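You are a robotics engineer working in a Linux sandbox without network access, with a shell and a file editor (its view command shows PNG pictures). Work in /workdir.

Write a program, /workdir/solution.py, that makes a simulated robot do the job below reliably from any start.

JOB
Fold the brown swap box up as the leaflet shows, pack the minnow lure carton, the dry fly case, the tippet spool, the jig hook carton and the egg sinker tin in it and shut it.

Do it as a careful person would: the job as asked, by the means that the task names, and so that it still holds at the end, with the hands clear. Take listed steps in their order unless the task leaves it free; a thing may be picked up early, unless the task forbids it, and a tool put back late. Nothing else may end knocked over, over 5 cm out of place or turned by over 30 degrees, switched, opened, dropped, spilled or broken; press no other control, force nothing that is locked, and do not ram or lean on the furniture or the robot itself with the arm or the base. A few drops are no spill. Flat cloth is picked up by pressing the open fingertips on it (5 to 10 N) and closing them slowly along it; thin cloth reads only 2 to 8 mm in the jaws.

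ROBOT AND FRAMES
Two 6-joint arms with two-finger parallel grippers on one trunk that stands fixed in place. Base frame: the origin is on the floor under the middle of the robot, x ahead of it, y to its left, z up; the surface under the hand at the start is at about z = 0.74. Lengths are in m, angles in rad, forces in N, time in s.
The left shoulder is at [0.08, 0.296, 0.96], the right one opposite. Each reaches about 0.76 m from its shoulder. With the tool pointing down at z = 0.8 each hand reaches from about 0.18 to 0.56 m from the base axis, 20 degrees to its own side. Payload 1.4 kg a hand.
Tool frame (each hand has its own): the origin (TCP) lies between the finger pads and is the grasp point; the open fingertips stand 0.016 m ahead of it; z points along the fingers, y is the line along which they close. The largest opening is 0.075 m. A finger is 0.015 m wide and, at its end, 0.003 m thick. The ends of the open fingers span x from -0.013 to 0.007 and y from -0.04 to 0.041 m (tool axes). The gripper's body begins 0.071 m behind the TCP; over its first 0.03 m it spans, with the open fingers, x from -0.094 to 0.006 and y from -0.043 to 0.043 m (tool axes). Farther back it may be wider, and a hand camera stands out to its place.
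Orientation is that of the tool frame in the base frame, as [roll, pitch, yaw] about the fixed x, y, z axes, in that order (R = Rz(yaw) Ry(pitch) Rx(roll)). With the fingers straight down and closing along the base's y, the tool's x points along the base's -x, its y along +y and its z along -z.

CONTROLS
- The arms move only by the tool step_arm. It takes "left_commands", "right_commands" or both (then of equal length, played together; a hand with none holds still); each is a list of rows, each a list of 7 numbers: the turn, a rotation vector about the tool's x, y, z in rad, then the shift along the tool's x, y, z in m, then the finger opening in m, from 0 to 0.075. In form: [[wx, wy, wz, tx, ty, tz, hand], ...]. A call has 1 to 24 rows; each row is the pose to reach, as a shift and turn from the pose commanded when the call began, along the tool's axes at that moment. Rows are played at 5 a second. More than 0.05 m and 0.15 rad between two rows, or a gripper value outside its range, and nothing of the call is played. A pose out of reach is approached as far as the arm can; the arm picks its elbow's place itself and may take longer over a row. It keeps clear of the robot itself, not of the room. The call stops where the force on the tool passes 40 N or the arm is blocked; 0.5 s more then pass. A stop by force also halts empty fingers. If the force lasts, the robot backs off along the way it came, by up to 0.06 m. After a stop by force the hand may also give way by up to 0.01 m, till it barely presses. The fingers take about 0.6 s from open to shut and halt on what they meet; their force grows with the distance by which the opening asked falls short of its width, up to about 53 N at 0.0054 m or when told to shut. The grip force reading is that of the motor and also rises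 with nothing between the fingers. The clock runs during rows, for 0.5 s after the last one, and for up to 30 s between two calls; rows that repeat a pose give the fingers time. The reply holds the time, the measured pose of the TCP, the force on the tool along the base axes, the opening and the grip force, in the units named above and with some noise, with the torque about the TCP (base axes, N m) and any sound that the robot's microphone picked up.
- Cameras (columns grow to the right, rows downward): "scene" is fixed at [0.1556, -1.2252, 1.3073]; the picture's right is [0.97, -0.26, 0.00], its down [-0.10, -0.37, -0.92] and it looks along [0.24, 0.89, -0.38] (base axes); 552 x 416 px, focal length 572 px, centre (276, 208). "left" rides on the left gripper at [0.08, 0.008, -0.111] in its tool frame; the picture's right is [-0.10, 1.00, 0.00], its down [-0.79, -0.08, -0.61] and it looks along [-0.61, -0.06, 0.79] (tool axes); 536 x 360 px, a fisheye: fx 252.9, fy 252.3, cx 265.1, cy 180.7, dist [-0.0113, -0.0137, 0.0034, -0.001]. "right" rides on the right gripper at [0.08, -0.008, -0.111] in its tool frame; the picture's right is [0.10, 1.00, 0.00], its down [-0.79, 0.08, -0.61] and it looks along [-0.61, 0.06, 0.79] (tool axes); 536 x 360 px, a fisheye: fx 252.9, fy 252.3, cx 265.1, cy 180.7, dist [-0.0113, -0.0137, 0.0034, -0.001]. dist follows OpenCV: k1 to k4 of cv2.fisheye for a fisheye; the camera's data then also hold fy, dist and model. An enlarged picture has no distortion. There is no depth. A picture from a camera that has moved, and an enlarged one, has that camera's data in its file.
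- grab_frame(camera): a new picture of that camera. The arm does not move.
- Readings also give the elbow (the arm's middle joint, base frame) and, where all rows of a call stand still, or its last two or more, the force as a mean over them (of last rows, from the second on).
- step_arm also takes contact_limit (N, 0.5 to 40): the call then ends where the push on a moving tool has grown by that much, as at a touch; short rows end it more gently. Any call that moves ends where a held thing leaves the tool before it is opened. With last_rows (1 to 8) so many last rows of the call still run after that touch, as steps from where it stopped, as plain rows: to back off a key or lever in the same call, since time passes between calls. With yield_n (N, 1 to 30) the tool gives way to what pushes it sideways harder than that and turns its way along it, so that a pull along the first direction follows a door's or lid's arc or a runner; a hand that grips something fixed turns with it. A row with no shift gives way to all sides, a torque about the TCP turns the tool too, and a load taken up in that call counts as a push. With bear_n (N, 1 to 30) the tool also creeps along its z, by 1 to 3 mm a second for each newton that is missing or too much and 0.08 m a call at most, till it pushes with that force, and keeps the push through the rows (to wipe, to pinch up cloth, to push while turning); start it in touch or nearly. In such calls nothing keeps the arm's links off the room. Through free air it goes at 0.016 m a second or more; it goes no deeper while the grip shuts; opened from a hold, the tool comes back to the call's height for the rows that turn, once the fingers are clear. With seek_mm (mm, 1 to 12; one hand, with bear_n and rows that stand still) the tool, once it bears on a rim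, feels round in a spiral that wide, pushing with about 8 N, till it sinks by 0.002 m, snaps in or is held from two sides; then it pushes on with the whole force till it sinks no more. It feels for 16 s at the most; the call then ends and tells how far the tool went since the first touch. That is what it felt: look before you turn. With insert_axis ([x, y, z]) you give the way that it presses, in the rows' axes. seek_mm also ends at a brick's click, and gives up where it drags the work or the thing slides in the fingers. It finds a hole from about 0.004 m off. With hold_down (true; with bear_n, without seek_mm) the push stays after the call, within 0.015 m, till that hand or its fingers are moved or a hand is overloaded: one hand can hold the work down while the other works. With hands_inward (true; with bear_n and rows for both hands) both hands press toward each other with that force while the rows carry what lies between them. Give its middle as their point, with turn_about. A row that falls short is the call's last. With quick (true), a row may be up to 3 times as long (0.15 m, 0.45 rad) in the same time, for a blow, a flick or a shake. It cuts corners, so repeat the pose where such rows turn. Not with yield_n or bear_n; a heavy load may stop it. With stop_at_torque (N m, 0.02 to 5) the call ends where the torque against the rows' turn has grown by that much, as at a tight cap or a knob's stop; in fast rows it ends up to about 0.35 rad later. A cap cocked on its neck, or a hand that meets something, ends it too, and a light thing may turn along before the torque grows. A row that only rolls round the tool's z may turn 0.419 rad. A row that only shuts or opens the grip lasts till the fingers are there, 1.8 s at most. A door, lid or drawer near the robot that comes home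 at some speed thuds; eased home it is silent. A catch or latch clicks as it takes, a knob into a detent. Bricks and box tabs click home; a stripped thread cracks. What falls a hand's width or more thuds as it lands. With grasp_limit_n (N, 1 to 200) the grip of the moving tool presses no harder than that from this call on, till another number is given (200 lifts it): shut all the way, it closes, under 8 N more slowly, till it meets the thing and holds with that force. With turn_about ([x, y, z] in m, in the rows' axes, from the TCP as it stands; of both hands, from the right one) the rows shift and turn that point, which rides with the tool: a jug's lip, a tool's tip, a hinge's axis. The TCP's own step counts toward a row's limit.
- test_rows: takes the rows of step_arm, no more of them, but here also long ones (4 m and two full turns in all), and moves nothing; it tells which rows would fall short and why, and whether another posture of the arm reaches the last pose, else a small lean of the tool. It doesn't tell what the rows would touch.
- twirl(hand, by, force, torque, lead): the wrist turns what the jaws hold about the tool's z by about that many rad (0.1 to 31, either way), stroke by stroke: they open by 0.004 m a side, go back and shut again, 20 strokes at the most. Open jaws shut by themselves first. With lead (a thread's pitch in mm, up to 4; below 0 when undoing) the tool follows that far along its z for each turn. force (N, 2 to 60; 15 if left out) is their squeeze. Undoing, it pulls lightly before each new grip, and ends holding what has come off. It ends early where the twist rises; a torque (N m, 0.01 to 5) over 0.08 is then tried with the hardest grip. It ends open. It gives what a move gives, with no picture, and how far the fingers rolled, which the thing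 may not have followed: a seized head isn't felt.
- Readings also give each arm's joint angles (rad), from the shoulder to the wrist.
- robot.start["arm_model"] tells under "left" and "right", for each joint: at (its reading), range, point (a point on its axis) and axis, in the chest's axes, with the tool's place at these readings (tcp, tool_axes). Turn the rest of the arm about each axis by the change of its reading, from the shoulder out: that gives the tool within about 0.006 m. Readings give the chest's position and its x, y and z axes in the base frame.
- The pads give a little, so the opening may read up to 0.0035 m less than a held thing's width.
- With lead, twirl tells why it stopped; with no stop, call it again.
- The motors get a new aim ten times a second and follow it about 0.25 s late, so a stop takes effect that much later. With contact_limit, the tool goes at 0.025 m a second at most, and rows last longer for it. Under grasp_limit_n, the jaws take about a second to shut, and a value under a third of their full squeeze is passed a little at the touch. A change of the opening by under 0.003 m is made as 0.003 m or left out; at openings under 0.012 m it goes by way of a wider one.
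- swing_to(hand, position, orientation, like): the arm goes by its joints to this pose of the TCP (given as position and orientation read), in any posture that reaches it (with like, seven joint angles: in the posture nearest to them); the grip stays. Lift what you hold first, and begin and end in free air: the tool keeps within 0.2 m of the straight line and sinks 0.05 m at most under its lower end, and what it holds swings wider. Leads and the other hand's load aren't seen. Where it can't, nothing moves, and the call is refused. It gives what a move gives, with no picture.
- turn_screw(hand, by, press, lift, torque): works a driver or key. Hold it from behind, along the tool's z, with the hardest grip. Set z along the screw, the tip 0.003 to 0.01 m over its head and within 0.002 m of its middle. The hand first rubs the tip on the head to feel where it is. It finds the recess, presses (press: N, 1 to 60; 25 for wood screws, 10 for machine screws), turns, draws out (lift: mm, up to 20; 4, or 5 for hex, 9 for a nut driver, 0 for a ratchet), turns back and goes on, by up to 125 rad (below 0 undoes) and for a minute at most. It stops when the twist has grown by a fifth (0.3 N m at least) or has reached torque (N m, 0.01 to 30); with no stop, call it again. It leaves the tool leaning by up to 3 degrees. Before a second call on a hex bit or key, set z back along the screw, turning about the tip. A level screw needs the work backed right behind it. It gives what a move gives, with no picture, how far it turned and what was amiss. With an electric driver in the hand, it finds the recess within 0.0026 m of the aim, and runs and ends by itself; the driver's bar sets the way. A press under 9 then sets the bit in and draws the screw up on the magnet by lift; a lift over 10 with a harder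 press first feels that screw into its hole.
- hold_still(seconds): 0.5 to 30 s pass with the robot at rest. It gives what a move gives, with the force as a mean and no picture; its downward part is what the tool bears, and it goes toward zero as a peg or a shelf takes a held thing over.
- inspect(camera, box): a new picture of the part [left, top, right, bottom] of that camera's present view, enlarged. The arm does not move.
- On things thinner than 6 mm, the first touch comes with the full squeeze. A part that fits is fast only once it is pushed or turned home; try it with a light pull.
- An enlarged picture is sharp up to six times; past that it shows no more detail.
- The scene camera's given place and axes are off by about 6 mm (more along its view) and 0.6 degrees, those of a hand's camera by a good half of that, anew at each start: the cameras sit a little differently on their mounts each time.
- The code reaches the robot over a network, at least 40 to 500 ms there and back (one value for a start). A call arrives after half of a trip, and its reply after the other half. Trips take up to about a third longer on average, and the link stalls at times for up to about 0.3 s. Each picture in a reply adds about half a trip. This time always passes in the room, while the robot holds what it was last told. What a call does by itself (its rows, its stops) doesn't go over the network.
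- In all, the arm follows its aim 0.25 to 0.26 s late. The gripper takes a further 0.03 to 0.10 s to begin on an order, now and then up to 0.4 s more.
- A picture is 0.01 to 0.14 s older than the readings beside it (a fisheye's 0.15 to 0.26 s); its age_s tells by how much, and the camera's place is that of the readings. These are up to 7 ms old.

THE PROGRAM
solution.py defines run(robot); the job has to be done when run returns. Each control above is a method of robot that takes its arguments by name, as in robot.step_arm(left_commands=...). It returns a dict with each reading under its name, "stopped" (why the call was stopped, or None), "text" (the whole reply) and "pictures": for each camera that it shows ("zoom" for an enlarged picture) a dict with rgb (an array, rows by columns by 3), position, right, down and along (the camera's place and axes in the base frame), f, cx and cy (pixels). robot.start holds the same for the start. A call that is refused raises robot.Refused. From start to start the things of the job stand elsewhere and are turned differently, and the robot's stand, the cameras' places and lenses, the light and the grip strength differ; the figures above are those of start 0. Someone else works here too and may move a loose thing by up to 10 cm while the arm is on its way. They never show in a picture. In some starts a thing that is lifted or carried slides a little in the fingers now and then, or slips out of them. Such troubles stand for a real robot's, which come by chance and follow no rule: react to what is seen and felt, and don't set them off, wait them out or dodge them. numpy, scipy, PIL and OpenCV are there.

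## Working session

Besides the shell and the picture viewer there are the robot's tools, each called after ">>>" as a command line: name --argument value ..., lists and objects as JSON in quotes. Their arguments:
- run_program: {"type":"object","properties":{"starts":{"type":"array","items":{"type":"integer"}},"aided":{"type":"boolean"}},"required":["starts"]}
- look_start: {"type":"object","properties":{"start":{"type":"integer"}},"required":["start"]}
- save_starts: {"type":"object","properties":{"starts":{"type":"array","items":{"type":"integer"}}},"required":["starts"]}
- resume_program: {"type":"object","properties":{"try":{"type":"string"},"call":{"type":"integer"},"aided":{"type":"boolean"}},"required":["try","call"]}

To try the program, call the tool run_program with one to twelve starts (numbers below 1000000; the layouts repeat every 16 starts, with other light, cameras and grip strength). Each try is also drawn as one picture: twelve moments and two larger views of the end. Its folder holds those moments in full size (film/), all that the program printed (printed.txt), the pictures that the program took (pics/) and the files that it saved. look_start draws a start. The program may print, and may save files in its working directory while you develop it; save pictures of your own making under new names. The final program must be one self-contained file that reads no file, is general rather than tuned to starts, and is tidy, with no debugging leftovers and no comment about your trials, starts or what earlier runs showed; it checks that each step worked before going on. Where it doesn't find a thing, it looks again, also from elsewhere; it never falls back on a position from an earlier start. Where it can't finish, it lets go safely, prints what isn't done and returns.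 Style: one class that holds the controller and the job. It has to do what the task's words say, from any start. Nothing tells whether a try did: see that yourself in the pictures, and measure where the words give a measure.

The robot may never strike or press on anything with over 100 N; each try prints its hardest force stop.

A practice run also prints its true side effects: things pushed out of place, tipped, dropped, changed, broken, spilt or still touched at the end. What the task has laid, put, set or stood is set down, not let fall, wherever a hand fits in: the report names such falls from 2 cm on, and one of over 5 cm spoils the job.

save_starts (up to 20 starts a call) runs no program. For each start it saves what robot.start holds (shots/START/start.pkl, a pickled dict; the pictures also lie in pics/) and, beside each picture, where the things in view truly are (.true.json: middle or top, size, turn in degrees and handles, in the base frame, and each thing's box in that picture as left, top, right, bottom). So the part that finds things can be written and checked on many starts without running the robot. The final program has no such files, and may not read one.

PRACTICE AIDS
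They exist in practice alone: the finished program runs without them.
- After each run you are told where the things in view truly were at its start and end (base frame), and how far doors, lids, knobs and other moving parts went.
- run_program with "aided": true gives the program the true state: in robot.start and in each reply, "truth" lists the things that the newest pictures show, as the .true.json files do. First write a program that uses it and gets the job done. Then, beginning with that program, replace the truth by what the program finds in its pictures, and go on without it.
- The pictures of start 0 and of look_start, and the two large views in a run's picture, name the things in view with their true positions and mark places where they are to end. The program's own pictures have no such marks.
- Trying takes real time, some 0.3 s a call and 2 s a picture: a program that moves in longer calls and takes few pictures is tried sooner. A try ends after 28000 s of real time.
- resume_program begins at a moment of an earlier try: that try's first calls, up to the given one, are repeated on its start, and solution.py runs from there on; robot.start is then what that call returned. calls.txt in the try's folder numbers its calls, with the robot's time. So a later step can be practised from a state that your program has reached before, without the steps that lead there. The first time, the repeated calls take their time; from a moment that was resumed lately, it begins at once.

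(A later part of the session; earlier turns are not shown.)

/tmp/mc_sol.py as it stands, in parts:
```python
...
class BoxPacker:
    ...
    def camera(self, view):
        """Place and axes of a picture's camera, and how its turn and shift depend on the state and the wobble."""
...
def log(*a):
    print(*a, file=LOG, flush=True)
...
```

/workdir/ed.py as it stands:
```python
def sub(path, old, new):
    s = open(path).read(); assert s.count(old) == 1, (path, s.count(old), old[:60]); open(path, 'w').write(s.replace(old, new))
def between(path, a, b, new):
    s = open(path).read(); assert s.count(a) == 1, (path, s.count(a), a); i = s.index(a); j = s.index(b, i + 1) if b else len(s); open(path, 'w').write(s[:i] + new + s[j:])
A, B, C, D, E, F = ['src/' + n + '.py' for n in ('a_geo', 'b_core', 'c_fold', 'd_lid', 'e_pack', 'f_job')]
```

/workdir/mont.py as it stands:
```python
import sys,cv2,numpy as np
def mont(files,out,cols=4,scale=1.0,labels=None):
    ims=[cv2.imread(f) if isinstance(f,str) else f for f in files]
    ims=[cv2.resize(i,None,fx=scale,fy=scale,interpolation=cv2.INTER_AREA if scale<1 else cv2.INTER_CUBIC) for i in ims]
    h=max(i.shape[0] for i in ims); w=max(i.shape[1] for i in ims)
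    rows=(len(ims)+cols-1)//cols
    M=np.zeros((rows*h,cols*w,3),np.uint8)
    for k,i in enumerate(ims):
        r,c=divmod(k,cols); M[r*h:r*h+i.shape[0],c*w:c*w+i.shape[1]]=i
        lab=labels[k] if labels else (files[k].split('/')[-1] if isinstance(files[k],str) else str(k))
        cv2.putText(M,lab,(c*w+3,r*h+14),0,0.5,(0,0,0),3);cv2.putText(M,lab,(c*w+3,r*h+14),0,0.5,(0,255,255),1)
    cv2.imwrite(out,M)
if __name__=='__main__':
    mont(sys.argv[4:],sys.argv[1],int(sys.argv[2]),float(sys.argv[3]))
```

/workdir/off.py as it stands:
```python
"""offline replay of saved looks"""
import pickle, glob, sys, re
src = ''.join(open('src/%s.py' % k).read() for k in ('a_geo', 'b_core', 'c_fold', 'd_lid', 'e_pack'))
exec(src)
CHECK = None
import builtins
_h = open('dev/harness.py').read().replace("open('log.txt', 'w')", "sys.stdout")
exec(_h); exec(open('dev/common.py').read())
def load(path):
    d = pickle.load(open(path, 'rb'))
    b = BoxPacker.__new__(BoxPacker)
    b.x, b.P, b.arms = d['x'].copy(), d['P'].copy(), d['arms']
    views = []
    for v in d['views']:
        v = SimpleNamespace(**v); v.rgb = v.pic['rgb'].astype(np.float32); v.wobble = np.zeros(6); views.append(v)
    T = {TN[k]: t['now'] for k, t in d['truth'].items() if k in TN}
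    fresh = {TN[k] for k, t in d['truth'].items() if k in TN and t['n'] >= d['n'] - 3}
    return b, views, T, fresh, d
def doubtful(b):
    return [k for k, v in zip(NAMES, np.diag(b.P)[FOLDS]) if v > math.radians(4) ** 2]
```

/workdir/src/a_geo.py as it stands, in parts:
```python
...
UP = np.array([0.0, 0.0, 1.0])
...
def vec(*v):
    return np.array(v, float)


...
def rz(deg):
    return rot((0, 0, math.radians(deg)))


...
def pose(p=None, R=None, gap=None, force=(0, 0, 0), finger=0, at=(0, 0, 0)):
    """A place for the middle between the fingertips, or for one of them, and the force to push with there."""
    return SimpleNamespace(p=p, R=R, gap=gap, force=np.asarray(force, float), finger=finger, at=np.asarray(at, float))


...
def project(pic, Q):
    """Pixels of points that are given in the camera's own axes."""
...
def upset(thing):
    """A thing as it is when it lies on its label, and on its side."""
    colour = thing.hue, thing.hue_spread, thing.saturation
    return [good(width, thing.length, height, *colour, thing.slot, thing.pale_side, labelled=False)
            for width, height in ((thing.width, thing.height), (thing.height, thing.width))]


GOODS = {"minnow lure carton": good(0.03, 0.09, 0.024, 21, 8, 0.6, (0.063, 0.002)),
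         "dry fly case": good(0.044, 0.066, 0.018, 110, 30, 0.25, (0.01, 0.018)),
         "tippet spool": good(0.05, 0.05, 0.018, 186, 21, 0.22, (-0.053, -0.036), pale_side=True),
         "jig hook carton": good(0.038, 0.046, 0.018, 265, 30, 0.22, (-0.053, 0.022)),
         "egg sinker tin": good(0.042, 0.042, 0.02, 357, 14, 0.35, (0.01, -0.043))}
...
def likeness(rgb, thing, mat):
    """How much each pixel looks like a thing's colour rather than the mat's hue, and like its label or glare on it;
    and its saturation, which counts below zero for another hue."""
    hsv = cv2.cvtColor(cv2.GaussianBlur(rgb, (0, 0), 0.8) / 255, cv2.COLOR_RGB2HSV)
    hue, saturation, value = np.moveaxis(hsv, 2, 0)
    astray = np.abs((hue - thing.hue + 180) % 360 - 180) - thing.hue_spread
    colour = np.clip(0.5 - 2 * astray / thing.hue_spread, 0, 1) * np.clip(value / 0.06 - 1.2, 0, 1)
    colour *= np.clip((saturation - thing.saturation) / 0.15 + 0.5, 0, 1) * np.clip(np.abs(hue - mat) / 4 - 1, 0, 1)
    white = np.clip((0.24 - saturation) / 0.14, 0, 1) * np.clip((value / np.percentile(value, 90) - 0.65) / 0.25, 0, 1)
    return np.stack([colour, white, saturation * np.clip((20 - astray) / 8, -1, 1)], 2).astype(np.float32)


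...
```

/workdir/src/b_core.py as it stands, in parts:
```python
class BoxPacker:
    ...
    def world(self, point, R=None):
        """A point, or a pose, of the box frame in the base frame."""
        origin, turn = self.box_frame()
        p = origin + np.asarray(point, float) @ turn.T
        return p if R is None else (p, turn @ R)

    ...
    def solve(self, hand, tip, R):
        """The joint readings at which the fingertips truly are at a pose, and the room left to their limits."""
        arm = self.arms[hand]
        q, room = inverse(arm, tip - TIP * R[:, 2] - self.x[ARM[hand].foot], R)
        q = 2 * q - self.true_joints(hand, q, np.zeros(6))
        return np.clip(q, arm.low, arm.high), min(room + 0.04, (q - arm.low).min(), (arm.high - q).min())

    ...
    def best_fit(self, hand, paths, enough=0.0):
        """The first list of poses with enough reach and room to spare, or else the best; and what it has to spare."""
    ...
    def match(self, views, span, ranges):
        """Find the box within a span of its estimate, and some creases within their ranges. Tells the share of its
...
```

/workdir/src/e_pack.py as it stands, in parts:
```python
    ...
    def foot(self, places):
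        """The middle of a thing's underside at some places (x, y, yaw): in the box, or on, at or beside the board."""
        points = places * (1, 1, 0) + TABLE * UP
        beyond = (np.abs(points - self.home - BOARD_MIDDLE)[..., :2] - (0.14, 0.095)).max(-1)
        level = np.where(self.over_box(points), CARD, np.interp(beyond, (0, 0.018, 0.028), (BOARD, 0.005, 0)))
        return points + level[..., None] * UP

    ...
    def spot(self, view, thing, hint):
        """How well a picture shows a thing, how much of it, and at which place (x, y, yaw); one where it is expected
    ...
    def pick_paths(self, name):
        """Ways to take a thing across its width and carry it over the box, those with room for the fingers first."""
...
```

```bash
cd /workdir && cat > t63.py <<'EOF'
from off import *
from mont import mont
name='minnow lure carton'
ims=[]
for n in (641,644,666,943,1002,1103):
    b,views,T,fresh,d=load('runs/072_start160001/g_%04d.pkl'%n); b.home=d['home']
    v=views[0]
    L=likeness(v.rgb,GOODS[name],np.inf)
    eye,axes,_=b.camera(v)
    true=vec(.572,-.027,-15) if n<990 else vec(.568,-.038,-24) if n<1090 else vec(.584,-.052,-24)
    sh=upset(GOODS[name])[0]
    s,share,p=b.spot(v,sh,true)
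    c=project(v.pic,(vec(*true[:2],.76)-eye)@axes).astype(int)
    im=np.ascontiguousarray(v.pic['rgb'][:,:,::-1]).copy(); 
    x0,y0=max(0,c[0]-80),max(0,c[1]-60)
    a=cv2.resize(im[y0:y0+120,x0:x0+160],None,fx=2.5,fy=2.5,interpolation=cv2.INTER_CUBIC)
    for pl,col in ((true,(0,255,0)),(p,(255,0,0))):
        for z in (0,sh.height):
            pts=sh.rim@rz(pl[2]).T+b.foot(pl)+z*UP
            uv=(project(v.pic,(pts-eye)@axes)-(x0,y0))*2.5
            cv2.polylines(a,[uv.astype(np.int32)],True,col,1)
    hsv=cv2.cvtColor(v.rgb/255,cv2.COLOR_RGB2HSV); t=project(v.pic,(b.foot(true)+.024*UP-eye)@axes).astype(int)
    print(n,s,p,hsv[t[1],t[0]], b.foot(true))
    ims+=[a,cv2.resize((L[y0:y0+120,x0:x0+160,[0,0,0]]*255).astype(np.uint8),None,fx=2.5,fy=2.5)]
mont(ims,'v/like.jpg',4)
EOF
python3 t63.py
```

```text
641 0.6758039311244932 [  0.558       -0.01566667 -29.        ] [26.280985    0.4839999   0.98039216] [ 0.572      -0.027       0.74742538]
644 0.7863905581412837 [  0.55866667  -0.01566667 -24.        ] [23.478258   0.6079294  0.8901961] [ 0.572      -0.027       0.74742538]
666 0.706343978503719 [  0.56533333  -0.021      -17.5       ] [25.306118    0.57647055  1.        ] [ 0.572      -0.027       0.74742538]
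943 0.6971407073084265 [  0.56066667  -0.01966667 -21.5       ] [26.97247    0.4274509  1.       ] [ 0.572      -0.027       0.74742538]
1002 0.8041941308116568 [  0.55933333  -0.03066667 -42.        ] [25.833332   0.5647058  1.       ] [ 0.568      -0.038       0.74559204]
1103 0.6761562798821792 [  0.56120342  -0.03238559 -43.5       ] [27.27272     0.43137246  1.        ] [ 0.584 -0.052  0.74 ]
```

View /workdir/v/like.jpg

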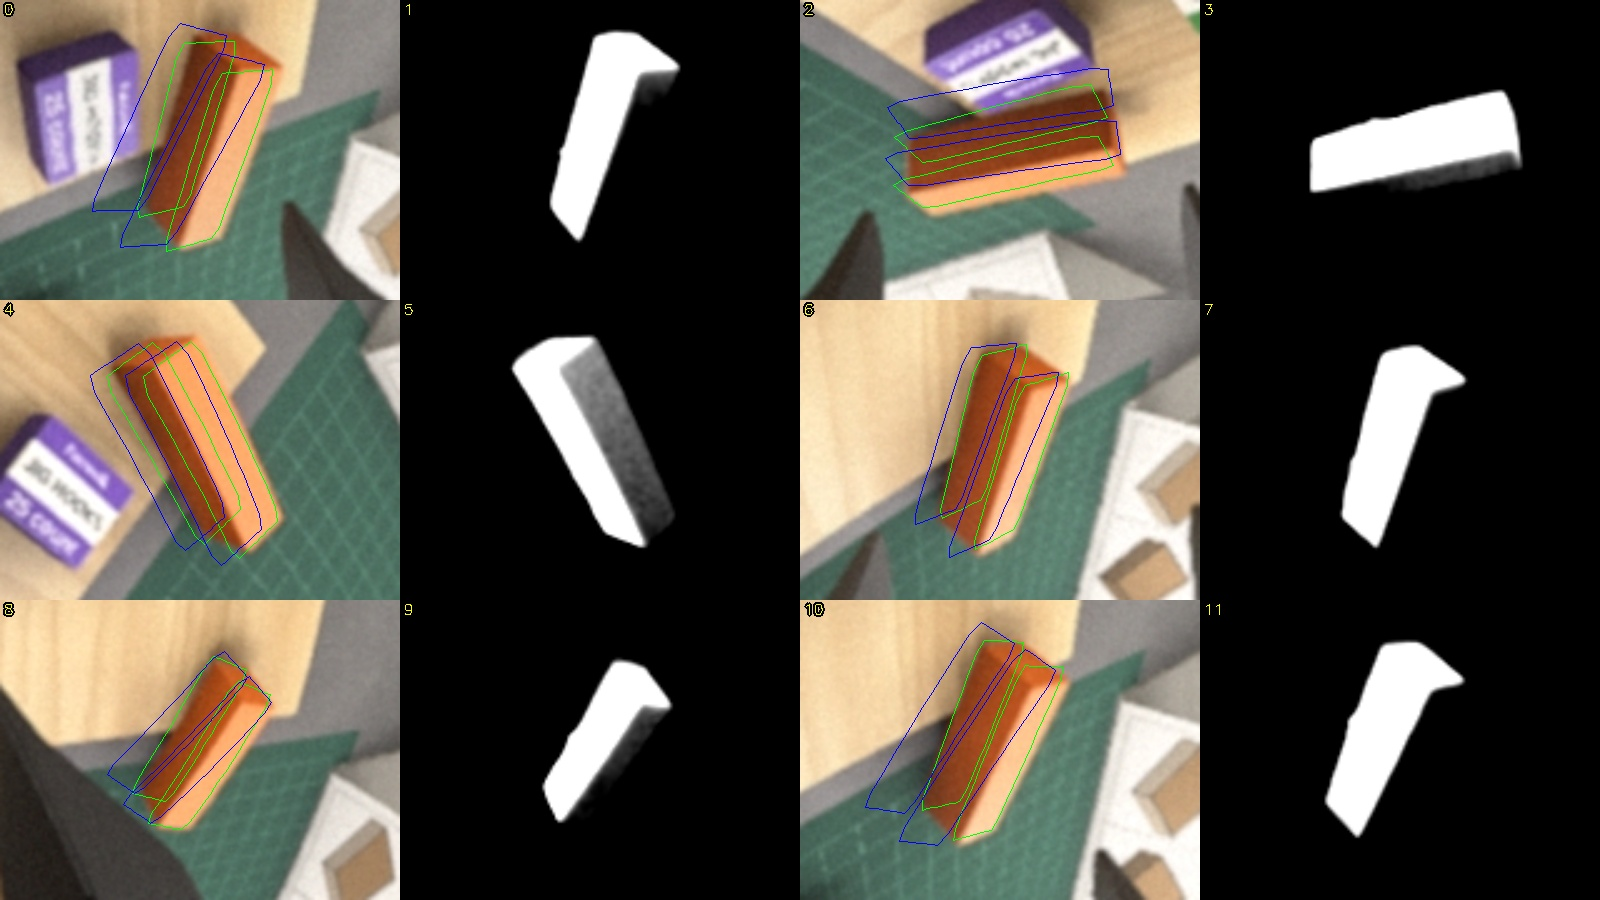

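```bash
cd /workdir && cp -r src bak/src_072 && sed -n 1,32p src/a_geo.py | grep -n "HEADROOM\|CARRY\|GENTLE\|WARY\|BOARD" ; sed -n 296,349p src/b_core.py
cat > /tmp/e.py <<'EOF'
from ed import *
sub(A,'''    colour *= np.clip((saturation - thing.saturation) / 0.15 + 0.5, 0, 1) * np.clip(np.abs(hue - mat) / 4 - 1, 0, 1)
''','''    least = thing.saturation * (1 if thing.labelled else np.interp(value, (0.85, 0.97), (1, 0.55)))
    colour *= np.clip((saturation - least) / 0.15 + 0.5, 0, 1) * np.clip(np.abs(hue - mat) / 4 - 1, 0, 1)
''')
EOF
PYTHONPATH=. python3 /tmp/e.py; sed -i 's/upset(GOODS\[name\])\[0\]/upset(GOODS[name])[1]/' t63.py; python3 t63.py
cat > t64.py <<'EOF'
from off import *
name='minnow lure carton'
b,views,T,fresh,d=load('runs/072_start160001/g_1141.pkl')
ck=pickle.load(open('runs/072_start160001/ck_fold_wings.pkl','rb'))
for k,v in ck.items():
    if not hasattr(b,k): setattr(b,k,v)
b.goods={name:vec(.584,-.05,-28)}; b.shapes={name:upset(GOODS[name])[1]}
print(b.x[:6])
for path in b.pick_paths(name):
    R=path[0].R
    print(R[:,2].round(2),R[:,1].round(2),[round(b.best_fit('left',[[p if p.gap is not None else pose(p.p,p.R,0)]])[0],3) for p in path], round(b.solve('left',path[2].p,R)[1],3))
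EOF
python3 t64.py | head -80
```

```text
19:BOARD = 0.008
20:HEADROOM = 0.04
25:CARRY = 0.078
27:GENTLE = 8
28:WARY = 2
    def probe(self, hand, tag):
        pass

    def remark(self, *words):
        pass

    def surroundings(self, hand, working=False):
        """A function that tells the room between an arm at some joint angles and all that it may not touch;
        at work, it may touch the box, and the table with its fingers."""
        arm, other = self.arms[hand], OTHER[hand]
        others, sizes = map(np.concatenate, zip(self.balls(other), shoulder_balls(self.arms[other])))
        card = None if working else cKDTree(self.card_points())
        error = self.true_joints(hand, arm.q, np.zeros(6)) - arm.q

        def room(q, gap, give=0):
            balls, radii = arm_balls(arm, q + error, gap)
            asked = arm_balls(arm, q + give, gap)[0] if np.any(give) else balls
            height = balls[:, 2] - np.interp(balls[:, 1] - self.home[1], (0.18, 0.22), (TABLE, TABLE + 0.03))
            distances = [np.linalg.norm(b - np.clip(b, *PLATFORM), axis=1) for b in (balls, asked)]
            distances.append((self.home + (0.197, 0, 0) - balls) @ EASEL)
            distances.append((np.linalg.norm(balls[:, None] - others, axis=2) - sizes).min(1))
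            own_shoulder = np.minimum(balls, 1.0) * UP + arm.points[0] * (1, 1, 0)
            distances.append(np.linalg.norm(balls - own_shoulder, axis=1) - 0.045)
            distances.append(np.linalg.norm(balls[:, :2], axis=1) - 0.03)
            if working:
                height[:FINGER_BALLS] = np.inf
            else:
                distances.append(card.query(balls)[0] - CARD)
            return (np.min(distances + [height], 0) - radii).min()

        return room

    def best_fit(self, hand, paths, enough=0.0):
        """The first list of poses with enough reach and room to spare, or else the best; and what it has to spare."""
        room, best = self.surroundings(hand, working=True), (-np.inf, None)
        for poses in paths:
            try:
                rows = self.line(hand, poses)
            except RuntimeError:
                continue
            spare = min(min(row.reach / 4 - 0.012, room(row.q, row.grip, row.give) - 0.009) for row in rows)
            if spare > best[0]:
                best = spare, poses
            if spare > enough:
                break
        return best

    def first_fit(self, hand, paths, enough=0.0):
        spare, poses = self.best_fit(hand, paths, enough)
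        if spare < -0.014:
            raise RuntimeError("the %s hand has no room to work" % hand)
        self.remark("fit", hand, round(spare, 3))
        return poses

641 0.8538567147869617 [  0.574       -0.02233333 -14.5       ] [26.280985    0.4839999   0.98039216] [ 0.572      -0.027       0.74742538]
644 0.8367477829463313 [  0.57266667  -0.02366667 -15.        ] [23.478258   0.6079294  0.8901961] [ 0.572      -0.027       0.74742538]
666 1.0208253476717801 [  0.57333333  -0.02233333 -16.5       ] [25.306118    0.57647055  1.        ] [ 0.572      -0.027       0.74742538]
943 0.8156060137297027 [  0.56066667  -0.021      -25.        ] [26.97247    0.4274509  1.       ] [ 0.572      -0.027       0.74742538]
1002 0.9500866149454937 [  0.56666667  -0.03666667 -25.5       ] [25.833332   0.5647058  1.       ] [ 0.568      -0.038       0.74559204]
1103 0.6500916855723511 [  0.55970342  -0.03088559 -44.5       ] [27.27272     0.43137246  1.        ] [ 0.584 -0.052  0.74 ]
[ 0.37685809 -0.17701407  0.74046799  0.00004463  0.00014453 -0.14669187]
[-0.26 -0.49 -0.83] [ 0.88 -0.47  0.  ] [-inf, -inf, -inf, -inf, -inf, np.float64(0.049)] -1.586
[ 0.26  0.49 -0.83] [-0.88  0.47  0.  ] [-inf, -inf, -inf, -inf, np.float64(0.049), np.float64(0.049)] -1.959
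[-0.32 -0.61 -0.73] [ 0.88 -0.47  0.  ] [-inf, -inf, -inf, -inf, -inf, np.float64(0.049)] -1.657
[-0.19 -0.35 -0.92] [ 0.88 -0.47  0.  ] [-inf, -inf, -inf, -inf, -inf, np.float64(0.049)] -1.572
[ 0.32  0.61 -0.73] [-0.88  0.47  0.  ] [-inf, -inf, -inf, -inf, np.float64(0.084), np.float64(0.049)] -2.197
[ 0.19  0.35 -0.92] [-0.88  0.47  0.  ] [-inf, -inf, -inf, -inf, np.float64(-0.012), np.float64(0.049)] -1.784
[-0.04 -0.08 -1.  ] [ 0.88 -0.47  0.  ] [-inf, -inf, -inf, -inf, -inf, np.float64(0.049)] -1.677
[-0.12 -0.56 -0.82] [ 0.87 -0.46  0.19] [-inf, -inf, -inf, -inf, -inf, np.float64(0.049)] -0.742
[-0.4  -0.41 -0.82] [ 0.87 -0.46 -0.19] [-inf, -inf, -inf, -inf, -inf, np.float64(0.049)] -2.49
[ 0.04  0.08 -1.  ] [-0.88  0.47  0.  ] [-inf, -inf, -inf, -inf, -inf, np.float64(0.049)] -1.603
[ 0.04  0.08 -1.  ] [ 0.88 -0.47  0.  ] [-inf, -inf, -inf, -inf, -inf, np.float64(0.049)] -1.8
[ 0.12  0.56 -0.82] [-0.87  0.46  0.19] [-inf, -inf, -inf, -inf, -inf, np.float64(0.049)] -2.855
[ 0.4   0.41 -0.82] [-0.87  0.46 -0.19] [-inf, -inf, -inf, -inf, np.float64(0.084), np.float64(0.049)] -1.112
[-0.2  -0.67 -0.71] [ 0.87 -0.46  0.19] [-inf, -inf, -inf, -inf, -inf, np.float64(0.049)] -0.857
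[-0.45 -0.54 -0.71] [ 0.87 -0.46 -0.19] [-inf, -inf, -inf, -inf, -inf, np.float64(0.049)] -2.51
[-0.03 -0.43 -0.9 ] [ 0.87 -0.46  0.19] [-inf, -inf, -inf, -inf, -inf, np.float64(0.049)] -0.701
[-0.34 -0.27 -0.9 ] [ 0.87 -0.46 -0.19] [-inf, -inf, -inf, -inf, -inf, np.float64(0.049)] -2.507
[-0.04 -0.08 -1.  ] [-0.88  0.47  0.  ] [-inf, -inf, -inf, -inf, -inf, np.float64(0.049)] -1.577
[ 0.12  0.23 -0.97] [ 0.88 -0.47  0.  ] [-inf, -inf, -inf, -inf, -inf, np.float64(0.049)] -1.967
[ 0.2   0.67 -0.71] [-0.87  0.46  0.19] [-inf, -inf, -inf, -inf, -inf, np.float64(0.049)] -3.031
[ 0.45  0.54 -0.71] [-0.87  0.46 -0.19] [-inf, -inf, -inf, -inf, np.float64(0.07), np.float64(0.049)] -1.401
[ 0.03  0.43 -0.9 ] [-0.87  0.46  0.19] [-inf, -inf, -inf, -inf, -inf, np.float64(0.049)] -2.715
[ 0.34  0.27 -0.9 ] [-0.87  0.46 -0.19] [-inf, -inf, -inf, -inf, np.float64(0.094), np.float64(0.049)] -0.909
[ 0.16  0.3  -0.94] [ 0.88 -0.47  0.  ] [-inf, -inf, -inf, -inf, -inf, np.float64(0.049)] -2.067
[-0.12 -0.23 -0.97] [-0.88  0.47  0.  ] [-inf, -inf, -inf, -inf, -inf, np.float64(0.049)] -1.599
[ 0.13 -0.17 -0.98] [ 0.87 -0.46  0.19] [-inf, -inf, -inf, -inf, -inf, np.float64(0.049)] -0.803
[-0.21  0.01 -0.98] [ 0.87 -0.46 -0.19] [-inf, -inf, -inf, -inf, -inf, np.float64(0.049)] -2.614
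[-0.16 -0.3  -0.94] [-0.88  0.47  0.  ] [-inf, -inf, -inf, -inf, -inf, np.float64(0.049)] -1.628
[ 0.02 -0.63 -0.77] [ 0.82 -0.44  0.37] [-inf, -inf, -inf, -inf, np.float64(0.049), np.float64(0.049)] -0.128
[-0.53 -0.34 -0.77] [ 0.82 -0.44 -0.37] [-inf, -inf, -inf, -inf, -inf, np.float64(0.049)] -3.42
[-0.13  0.17 -0.98] [-0.87  0.46  0.19] [-inf, -inf, -inf, -inf, -inf, np.float64(0.049)] -2.539
[ 0.21 -0.01 -0.98] [-0.87  0.46 -0.19] [-inf, -inf, -inf, -inf, np.float64(0.023), np.float64(0.049)] -0.729
[ 0.21 -0.01 -0.98] [ 0.87 -0.46  0.19] [-inf, -inf, -inf, -inf, -inf, np.float64(0.049)] -0.949
[-0.13  0.17 -0.98] [ 0.87 -0.46 -0.19] [-inf, -inf, -inf, -inf, -inf, np.float64(0.049)] -2.709
[-0.02  0.63 -0.77] [-0.82  0.44  0.37] [-inf, -inf, -inf, -inf, -inf, np.float64(0.049)] -3.769
[ 0.53  0.34 -0.77] [-0.82  0.44 -0.37] [-inf, -inf, -inf, -inf, np.float64(0.065), np.float64(0.049)] -0.342
[-0.08 -0.73 -0.67] [ 0.82 -0.44  0.37] [-inf, -inf, -inf, -inf, np.float64(0.063), np.float64(0.049)] -0.18
[-0.56 -0.48 -0.67] [ 0.82 -0.44 -0.37] [-inf, -inf, -inf, -inf, -inf, np.float64(0.049)] -3.383
[ 0.12 -0.51 -0.85] [ 0.82 -0.44  0.37] [-inf, -inf, np.float64(-0.005), -inf, np.float64(0.031), np.float64(0.049)] 0.029
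[-0.49 -0.19 -0.85] [ 0.82 -0.44 -0.37] [-inf, -inf, -inf, -inf, -inf, np.float64(0.049)] -3.47
[-0.21  0.01 -0.98] [-0.87  0.46  0.19] [-inf, -inf, -inf, -inf, -inf, np.float64(0.049)] -2.485
[ 0.13 -0.17 -0.98] [-0.87  0.46 -0.19] [-inf, -inf, -inf, -inf, -inf, np.float64(0.049)] -0.728
[ 0.28  0.14 -0.95] [ 0.87 -0.46  0.19] [-inf, -inf, -inf, -inf, -inf, np.float64(0.049)] -1.158
[-0.04  0.32 -0.95] [ 0.87 -0.46 -0.19] [-inf, -inf, -inf, -inf, -inf, np.float64(0.049)] -2.826
[ 0.08  0.73 -0.67] [-0.82  0.44  0.37] [-inf, -inf, -inf, -inf, -inf, np.float64(0.049)] -3.879
[ 0.56  0.48 -0.67] [-0.82  0.44 -0.37] [-inf, -inf, -inf, -inf, np.float64(0.054), np.float64(0.049)] -0.669
[-0.12  0.51 -0.85] [-0.82  0.44  0.37] [-inf, -inf, -inf, -inf, -inf, np.float64(0.049)] -3.669
[ 0.49  0.19 -0.85] [-0.82  0.44 -0.37] [-inf, -inf, -inf, -inf, np.float64(0.073), np.float64(0.049)] -0.18
[ 0.32  0.22 -0.92] [ 0.87 -0.46  0.19] [-inf, -inf, -inf, -inf, -inf, np.float64(0.049)] -1.286
[ 0.    0.39 -0.92] [ 0.87 -0.46 -0.19] [-inf, -inf, -inf, -inf, -inf, np.float64(0.049)] -2.894
[-0.28 -0.14 -0.95] [-0.87  0.46  0.19] [-inf, -inf, -inf, -inf, -inf, np.float64(0.049)] -2.46
[ 0.04 -0.32 -0.95] [-0.87  0.46 -0.19] [-inf, -inf, -inf, -inf, -inf, np.float64(0.049)] -0.793
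[ 0.29 -0.25 -0.92] [ 0.82 -0.44  0.37] [-inf, -inf, -inf, -inf, -inf, np.float64(0.049)] -0.18
[-0.37  0.1  -0.92] [ 0.82 -0.44 -0.37] [-inf, -inf, -inf, -inf, -inf, np.float64(0.049)] -3.58
[-0.32 -0.22 -0.92] [-0.87  0.46  0.19] [-inf, -inf, -inf, -inf, -inf, np.float64(0.049)] -2.458
[-0.   -0.39 -0.92] [-0.87  0.46 -0.19] [-inf, -inf, -inf, -inf, -inf, np.float64(0.049)] -0.85
[-0.29  0.25 -0.92] [-0.82  0.44  0.37] [-inf, -inf, -inf, -inf, -inf, np.float64(0.049)] -3.503
[ 0.37 -0.1  -0.92] [-0.82  0.44 -0.37] [-inf, -inf, np.float64(-0.013), -inf, np.float64(0.084), np.float64(0.049)] -0.006
[ 0.37 -0.1  -0.92] [ 0.82 -0.44  0.37] [-inf, -inf, -inf, -inf, -inf, np.float64(0.049)] -0.188
[-0.29  0.25 -0.92] [ 0.82 -0.44 -0.37] [-inf, -inf, -inf, -inf, -inf, np.float64(0.049)] -3.644
[-0.37  0.1  -0.92] [-0.82  0.44  0.37] [-inf, -inf, -inf, -inf, -inf, np.float64(0.049)] -3.421
[ 0.29 -0.25 -0.92] [-0.82  0.44 -0.37] [-inf, -inf, -inf, -inf, np.float64(0.068), np.float64(0.049)] -0.043
[ 0.44  0.06 -0.9 ] [ 0.82 -0.44  0.37] [-inf, -inf, -inf, -inf, -inf, np.float64(0.049)] -0.428
[-0.2  0.4 -0.9] [ 0.82 -0.44 -0.37] [-inf, -inf, -inf, -inf, -inf, np.float64(0.049)] -3.707
[ 0.47  0.14 -0.87] [ 0.82 -0.44  0.37] [-inf, -inf, -inf, -inf, -inf, np.float64(0.049)] -0.577
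[-0.15  0.47 -0.87] [ 0.82 -0.44 -0.37] [-inf, -inf, -inf, -inf, -inf, np.float64(0.049)] -3.74
[-0.44 -0.06 -0.9 ] [-0.82  0.44  0.37] [-inf, -inf, -inf, -inf, -inf, np.float64(0.049)] -3.345
[ 0.2 -0.4 -0.9] [-0.82  0.44 -0.37] [-inf, -inf, -inf, -inf, np.float64(-0.01), np.float64(0.049)] -0.18
[-0.47 -0.14 -0.87] [-0.82  0.44  0.37] [-inf, -inf, -inf, -inf, -inf, np.float64(0.049)] -3.311
[ 0.15 -0.47 -0.87] [-0.82  0.44 -0.37] [-inf, -inf, -inf, -inf, -inf, np.float64(0.049)] -0.18
```

View /workdir/v/like.jpg

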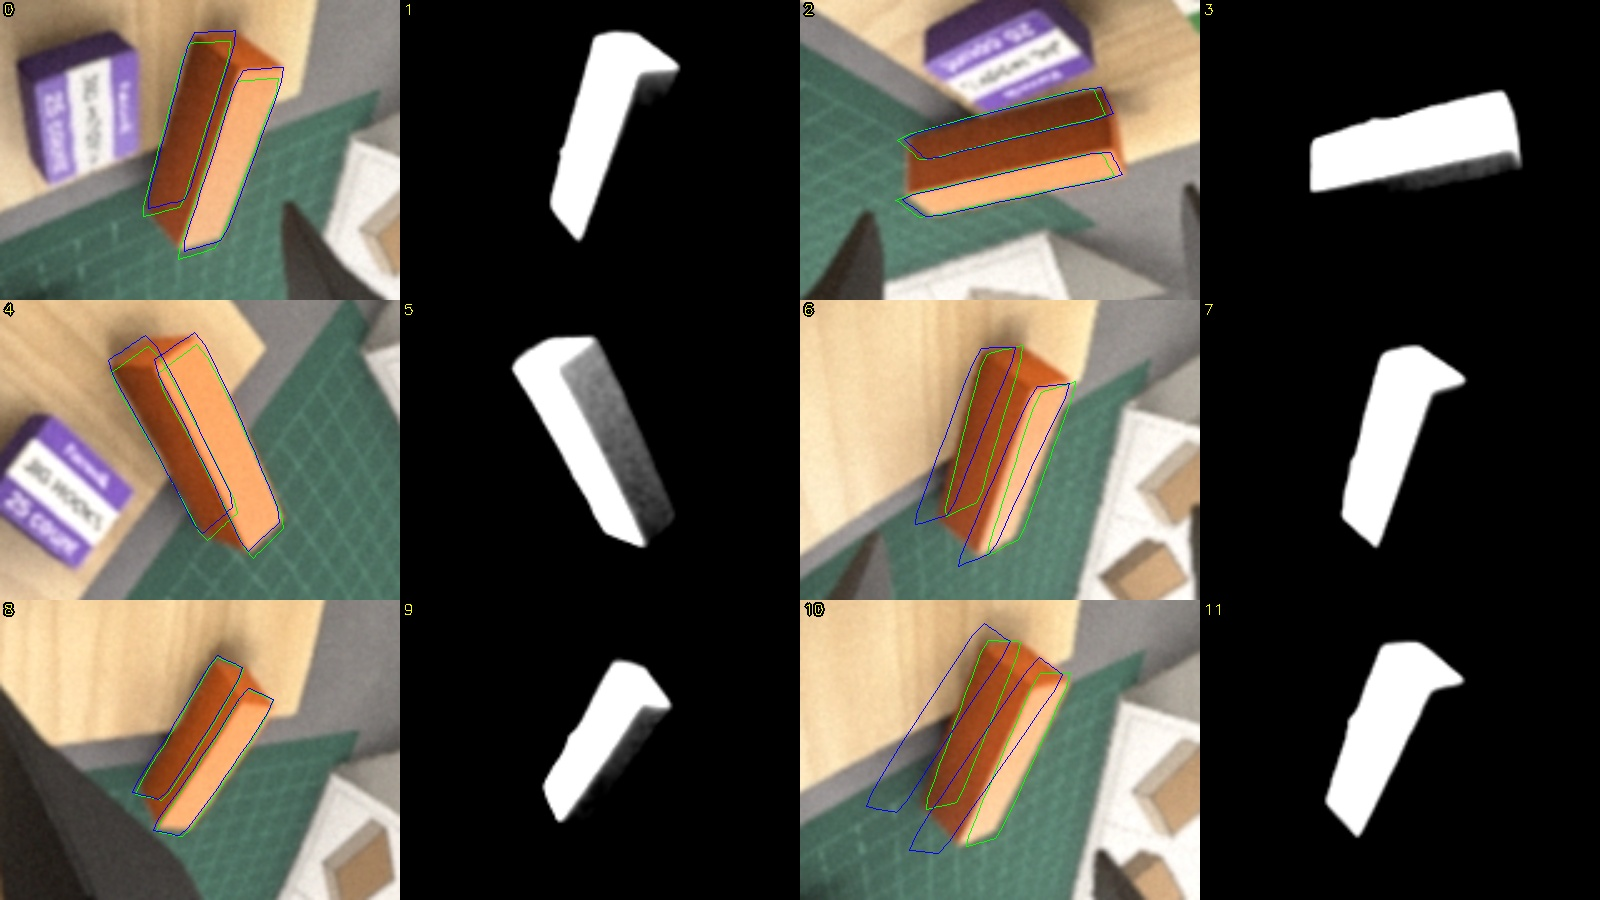

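```bash
cd /workdir && grep -n "^def lean" -A8 src/a_geo.py; grep -n "    def swing" -A36 src/b_core.py | head -60; grep -n "    def reach" -A16 src/b_core.py; grep -n "    def move" -A14 src/b_core.py; cat > t65.py <<'EOF'
from off import *
from multiprocessing import Pool
jobs=[]
for run in sorted(glob.glob('runs/072_start*')+glob.glob('runs/071_start*')+glob.glob('runs/068_start*')):
    for l in open(run+'/log.txt'):
        m=re.match(r'  spot (\d+) l (.{6}) (UPSET \S+ )?(-?[\d.]+) .*\[ *(-?\d+)\. +(-?\d+)\.\]$',l)
        if m and not (run.endswith('160001') and m[2]=='minnow' and int(m[1])>630) and 0.3<abs(float(m[4]))<0.7:
            jobs.append((run,int(m[1]),[n for n in GOODS if n[:6]==m[2]][0],float(m[4]),vec(int(m[5]),int(m[6]),0)/1000))
print(len(jobs),flush=True)
def one(j):
    run,n,name,s,loc=j
    try: b,views,T,fresh,d=load('%s/g_%04d.pkl'%(run,n))
    except FileNotFoundError: return None
    b.home=d['home']
    hint=vec(*b.world(loc)[:2],0)
    r=[b.spot(views[0],sh,hint) for sh in upset(GOODS[name])]
    k=int(r[1][0]>r[0][0])
    return run[5:],n,name[:6],s,k,round(float(r[k][0]),2),round(float(r[k][1]),2),((r[k][2]-hint)[:2]*1000).round()
with Pool(2) as p:
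    R=[r for r in p.map(one,jobs) if r]
for r in sorted(R,key=lambda r:-r[5])[:25]: print(*r)
EOF
time OMP_NUM_THREADS=1 python3 t65.py
```

```text
91:def lean(heading, tilt, roll=0):
92-    """Tool axes: fingers down, rolled about the vertical, then tipped so that they point toward a heading."""
93-    return rz(heading) @ ry(-tilt) @ rz(roll - heading) @ DOWN
94-
95-
96-def squared(M):
97-    """The rotation nearest to a matrix of rounded axes."""
98-    u, _, vt = np.linalg.svd(np.asarray(M, float))
99-    return u @ vt
379:    def swing(self, hand, target, margin=0.02):
380-        """Go to a pose through free air, joint by joint, by way of other poses where something is in the way."""
381-        arm, room, goal = self.arms[hand], self.surroundings(hand), self.line(hand, [target])[0]
382-        ends, gap, random = [arm.q_aim, goal.q], max(goal.grip, arm.grip), np.random.default_rng(0)
383-        retreats = (0.05, 0), (0.12, 0), (0.2, 0), (0, 0.06), (0, 0.15), (0.1, 0.1), (0.12, 0.2), (0.2, 0.12)
384-        vias = [inverse(arm, p - back * R[:, 2] + rise * UP, R)[0]
385-                for p, R in (forward(arm, q)[:2] for q in ends) for back, rise in retreats]
386-        vias.append(self.solve(hand, PARK[hand], DOWN)[0])
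387-        for _ in range(4):
388-            vias = [q for q in np.clip(vias, arm.low, arm.high) if room(q, gap) > margin]
389-            way = self.route([arm.q_aim, goal.q] + vias, lambda q: room(q, gap), margin)
390-            rows = [SimpleNamespace(q=q, grip=goal.grip if 2 * i >= len(way) else gap, wrench=np.zeros(6), give=0)
391-                    for i, q in enumerate(way)]
392-            if rows and self.play({hand: rows}):
393-                if arm.in_step and np.abs(arm.q_sent - arm.q)[[0, 4, 5]].max() < 0.03:
394-                    return
395-                self.synchronise(hand)
396-                self.move(hand, target)
397-                return
398-            if not arm.in_step:
399-                self.move(hand, pose(self.tool(hand)[0] + (0.02, 0, 0.02)))
400-            vias += [q + random.normal(0, spread, 6) for q in ends for spread in np.linspace(0.05, 0.35, 30)]
401-        raise RuntimeError("the %s hand finds no free way to %s" % (hand, np.round(target.p, 3)))
402-
403-    def come_back(self, hand, target):
404-        """Swing to a pose, if looking has left the hand some way from it."""
405-        arm = self.arms[hand]
406-        here, there = (forward(arm, q)[0] for q in (arm.q_aim, self.line(hand, [target])[0].q))
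407-        if np.linalg.norm(there - here) > 0.025:
408-            self.remark("come back", hand)
409-            self.swing(hand, target)
410-
411-    def approach(self, hand, paths, look=None, enough=0.0):
412-        """Go to the start of the first fitting path and look from there, till things are where they were thought to be.
413-        Gives the path as it is then."""
414-        def begins_here(path):
415-            shift, turn = np.linalg.norm(path[0].p - start.p), np.linalg.norm(unrot(path[0].R.T @ start.R))
267:    def reach(self, hand, *poses, step=0.025, within=0.001):
268-        ran = self.move(hand, *poses, step=step)
269-        self.settle(hand, within)
270-        return ran
271-
272-    def follow(self, hand, poses, limit=18, guided=np.zeros(3), lost=np.inf):
273-        """Push through poses one by one, adding the force that the fingertips' lag shows to be missing,
274-        except in a direction in which the work guides them. Tells whether they kept within a distance."""
275-        arm, extra = self.arms[hand], np.zeros(3)
276-        for target in poses:
277-            force = target.force + extra
278-            force *= min(1, limit / (np.linalg.norm(force) + 1e-9))
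279-            self.move(hand, pose(target.p, target.R, target.gap, force, target.finger, target.at), step=0.005)
280-            _, _, points, joints = forward(arm, arm.q)
281-            J = np.cross(joints, self.tool(hand)[0] - points).T
282-            free = np.eye(3) - np.outer(guided, guided)
283-            give = free @ (J / STIFFNESS) @ J.T @ free + 5e-4 * np.eye(3)
238:    def move(self, hand, *poses, step=0.025, **options):
239-        return self.play({hand: self.line(hand, poses, step)}, **options)
240-
241-    def together(self, paths, **options):
242-        """Take both hands through poses in step, a row for each."""
243-        return self.play({hand: self.line(hand, poses) for hand, poses in paths.items()}, **options)
244-
245-    def miss(self, hand):
246-        """How far the fingertips are from where they were sent."""
247-        return self.tool(hand)[0] - self.aimed(hand)[0]
248-
249-    def settle(self, hand, within=0.001):
250-        """In free air, trim the command joint by joint till the hand is where it was sent."""
251-        arm = self.arms[hand]
252-        for attempt in range(5):
240
068_start145 116 minnow -0.57 1 0.73 0.8 [-48. -22.]
068_start152 138 minnow -0.6 1 0.72 0.8 [-49. -23.]
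072_start160027 507 tippet 0.68 1 0.71 1.0 [-35. -16.]
068_start156 108 minnow -0.56 1 0.69 0.6 [-78. -20.]
068_start157 488 egg si -0.61 1 0.69 0.06 [ -3. -27.]
072_start160001 605 minnow 0.64 1 0.69 1.0 [-45. -16.]
071_start190 641 egg si 0.55 1 0.68 0.0 [-22. -31.]
071_start94 109 minnow 0.53 1 0.68 0.6 [-78.   0.]
071_start94 638 minnow 0.6 1 0.68 1.0 [-41. -11.]
068_start190 617 egg si 0.46 1 0.67 0.0 [-24. -32.]
071_start731211 509 tippet 0.67 1 0.67 1.0 [-37. -17.]
071_start731214 107 jig ho -0.66 0 0.67 0.0 [-30.  -0.]
072_start160046 104 jig ho -0.65 0 0.67 0.0 [-30.  -1.]
068_start147 100 minnow -0.6 0 0.66 0.8 [-32. -14.]
068_start190 101 minnow -0.6 1 0.66 0.6 [-55. -19.]
071_start190 108 minnow -0.58 1 0.66 0.7 [-56. -16.]
072_start160014 104 minnow 0.55 0 0.66 0.57 [-70.   2.]
072_start160017 120 minnow -0.56 1 0.66 0.6 [-104.  -38.]
068_start145 116 jig ho -0.68 0 0.65 0.0 [-30.  -6.]
068_start149 610 minnow 0.69 1 0.65 0.82 [-46. -26.]
072_start160001 102 minnow 0.46 1 0.65 0.6 [-82. -16.]
072_start160014 104 jig ho -0.66 0 0.65 0.0 [-29.   0.]
068_start154 699 minnow -0.68 0 0.64 0.8 [-371. -288.]
071_start731211 518 minnow 0.61 1 0.64 0.04 [-329. -417.]
071_start190 108 jig ho -0.69 0 0.63 0.01 [-29.  -0.]
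real	0m56.544s
user	1m20.880s
sys	0m30.015s
```

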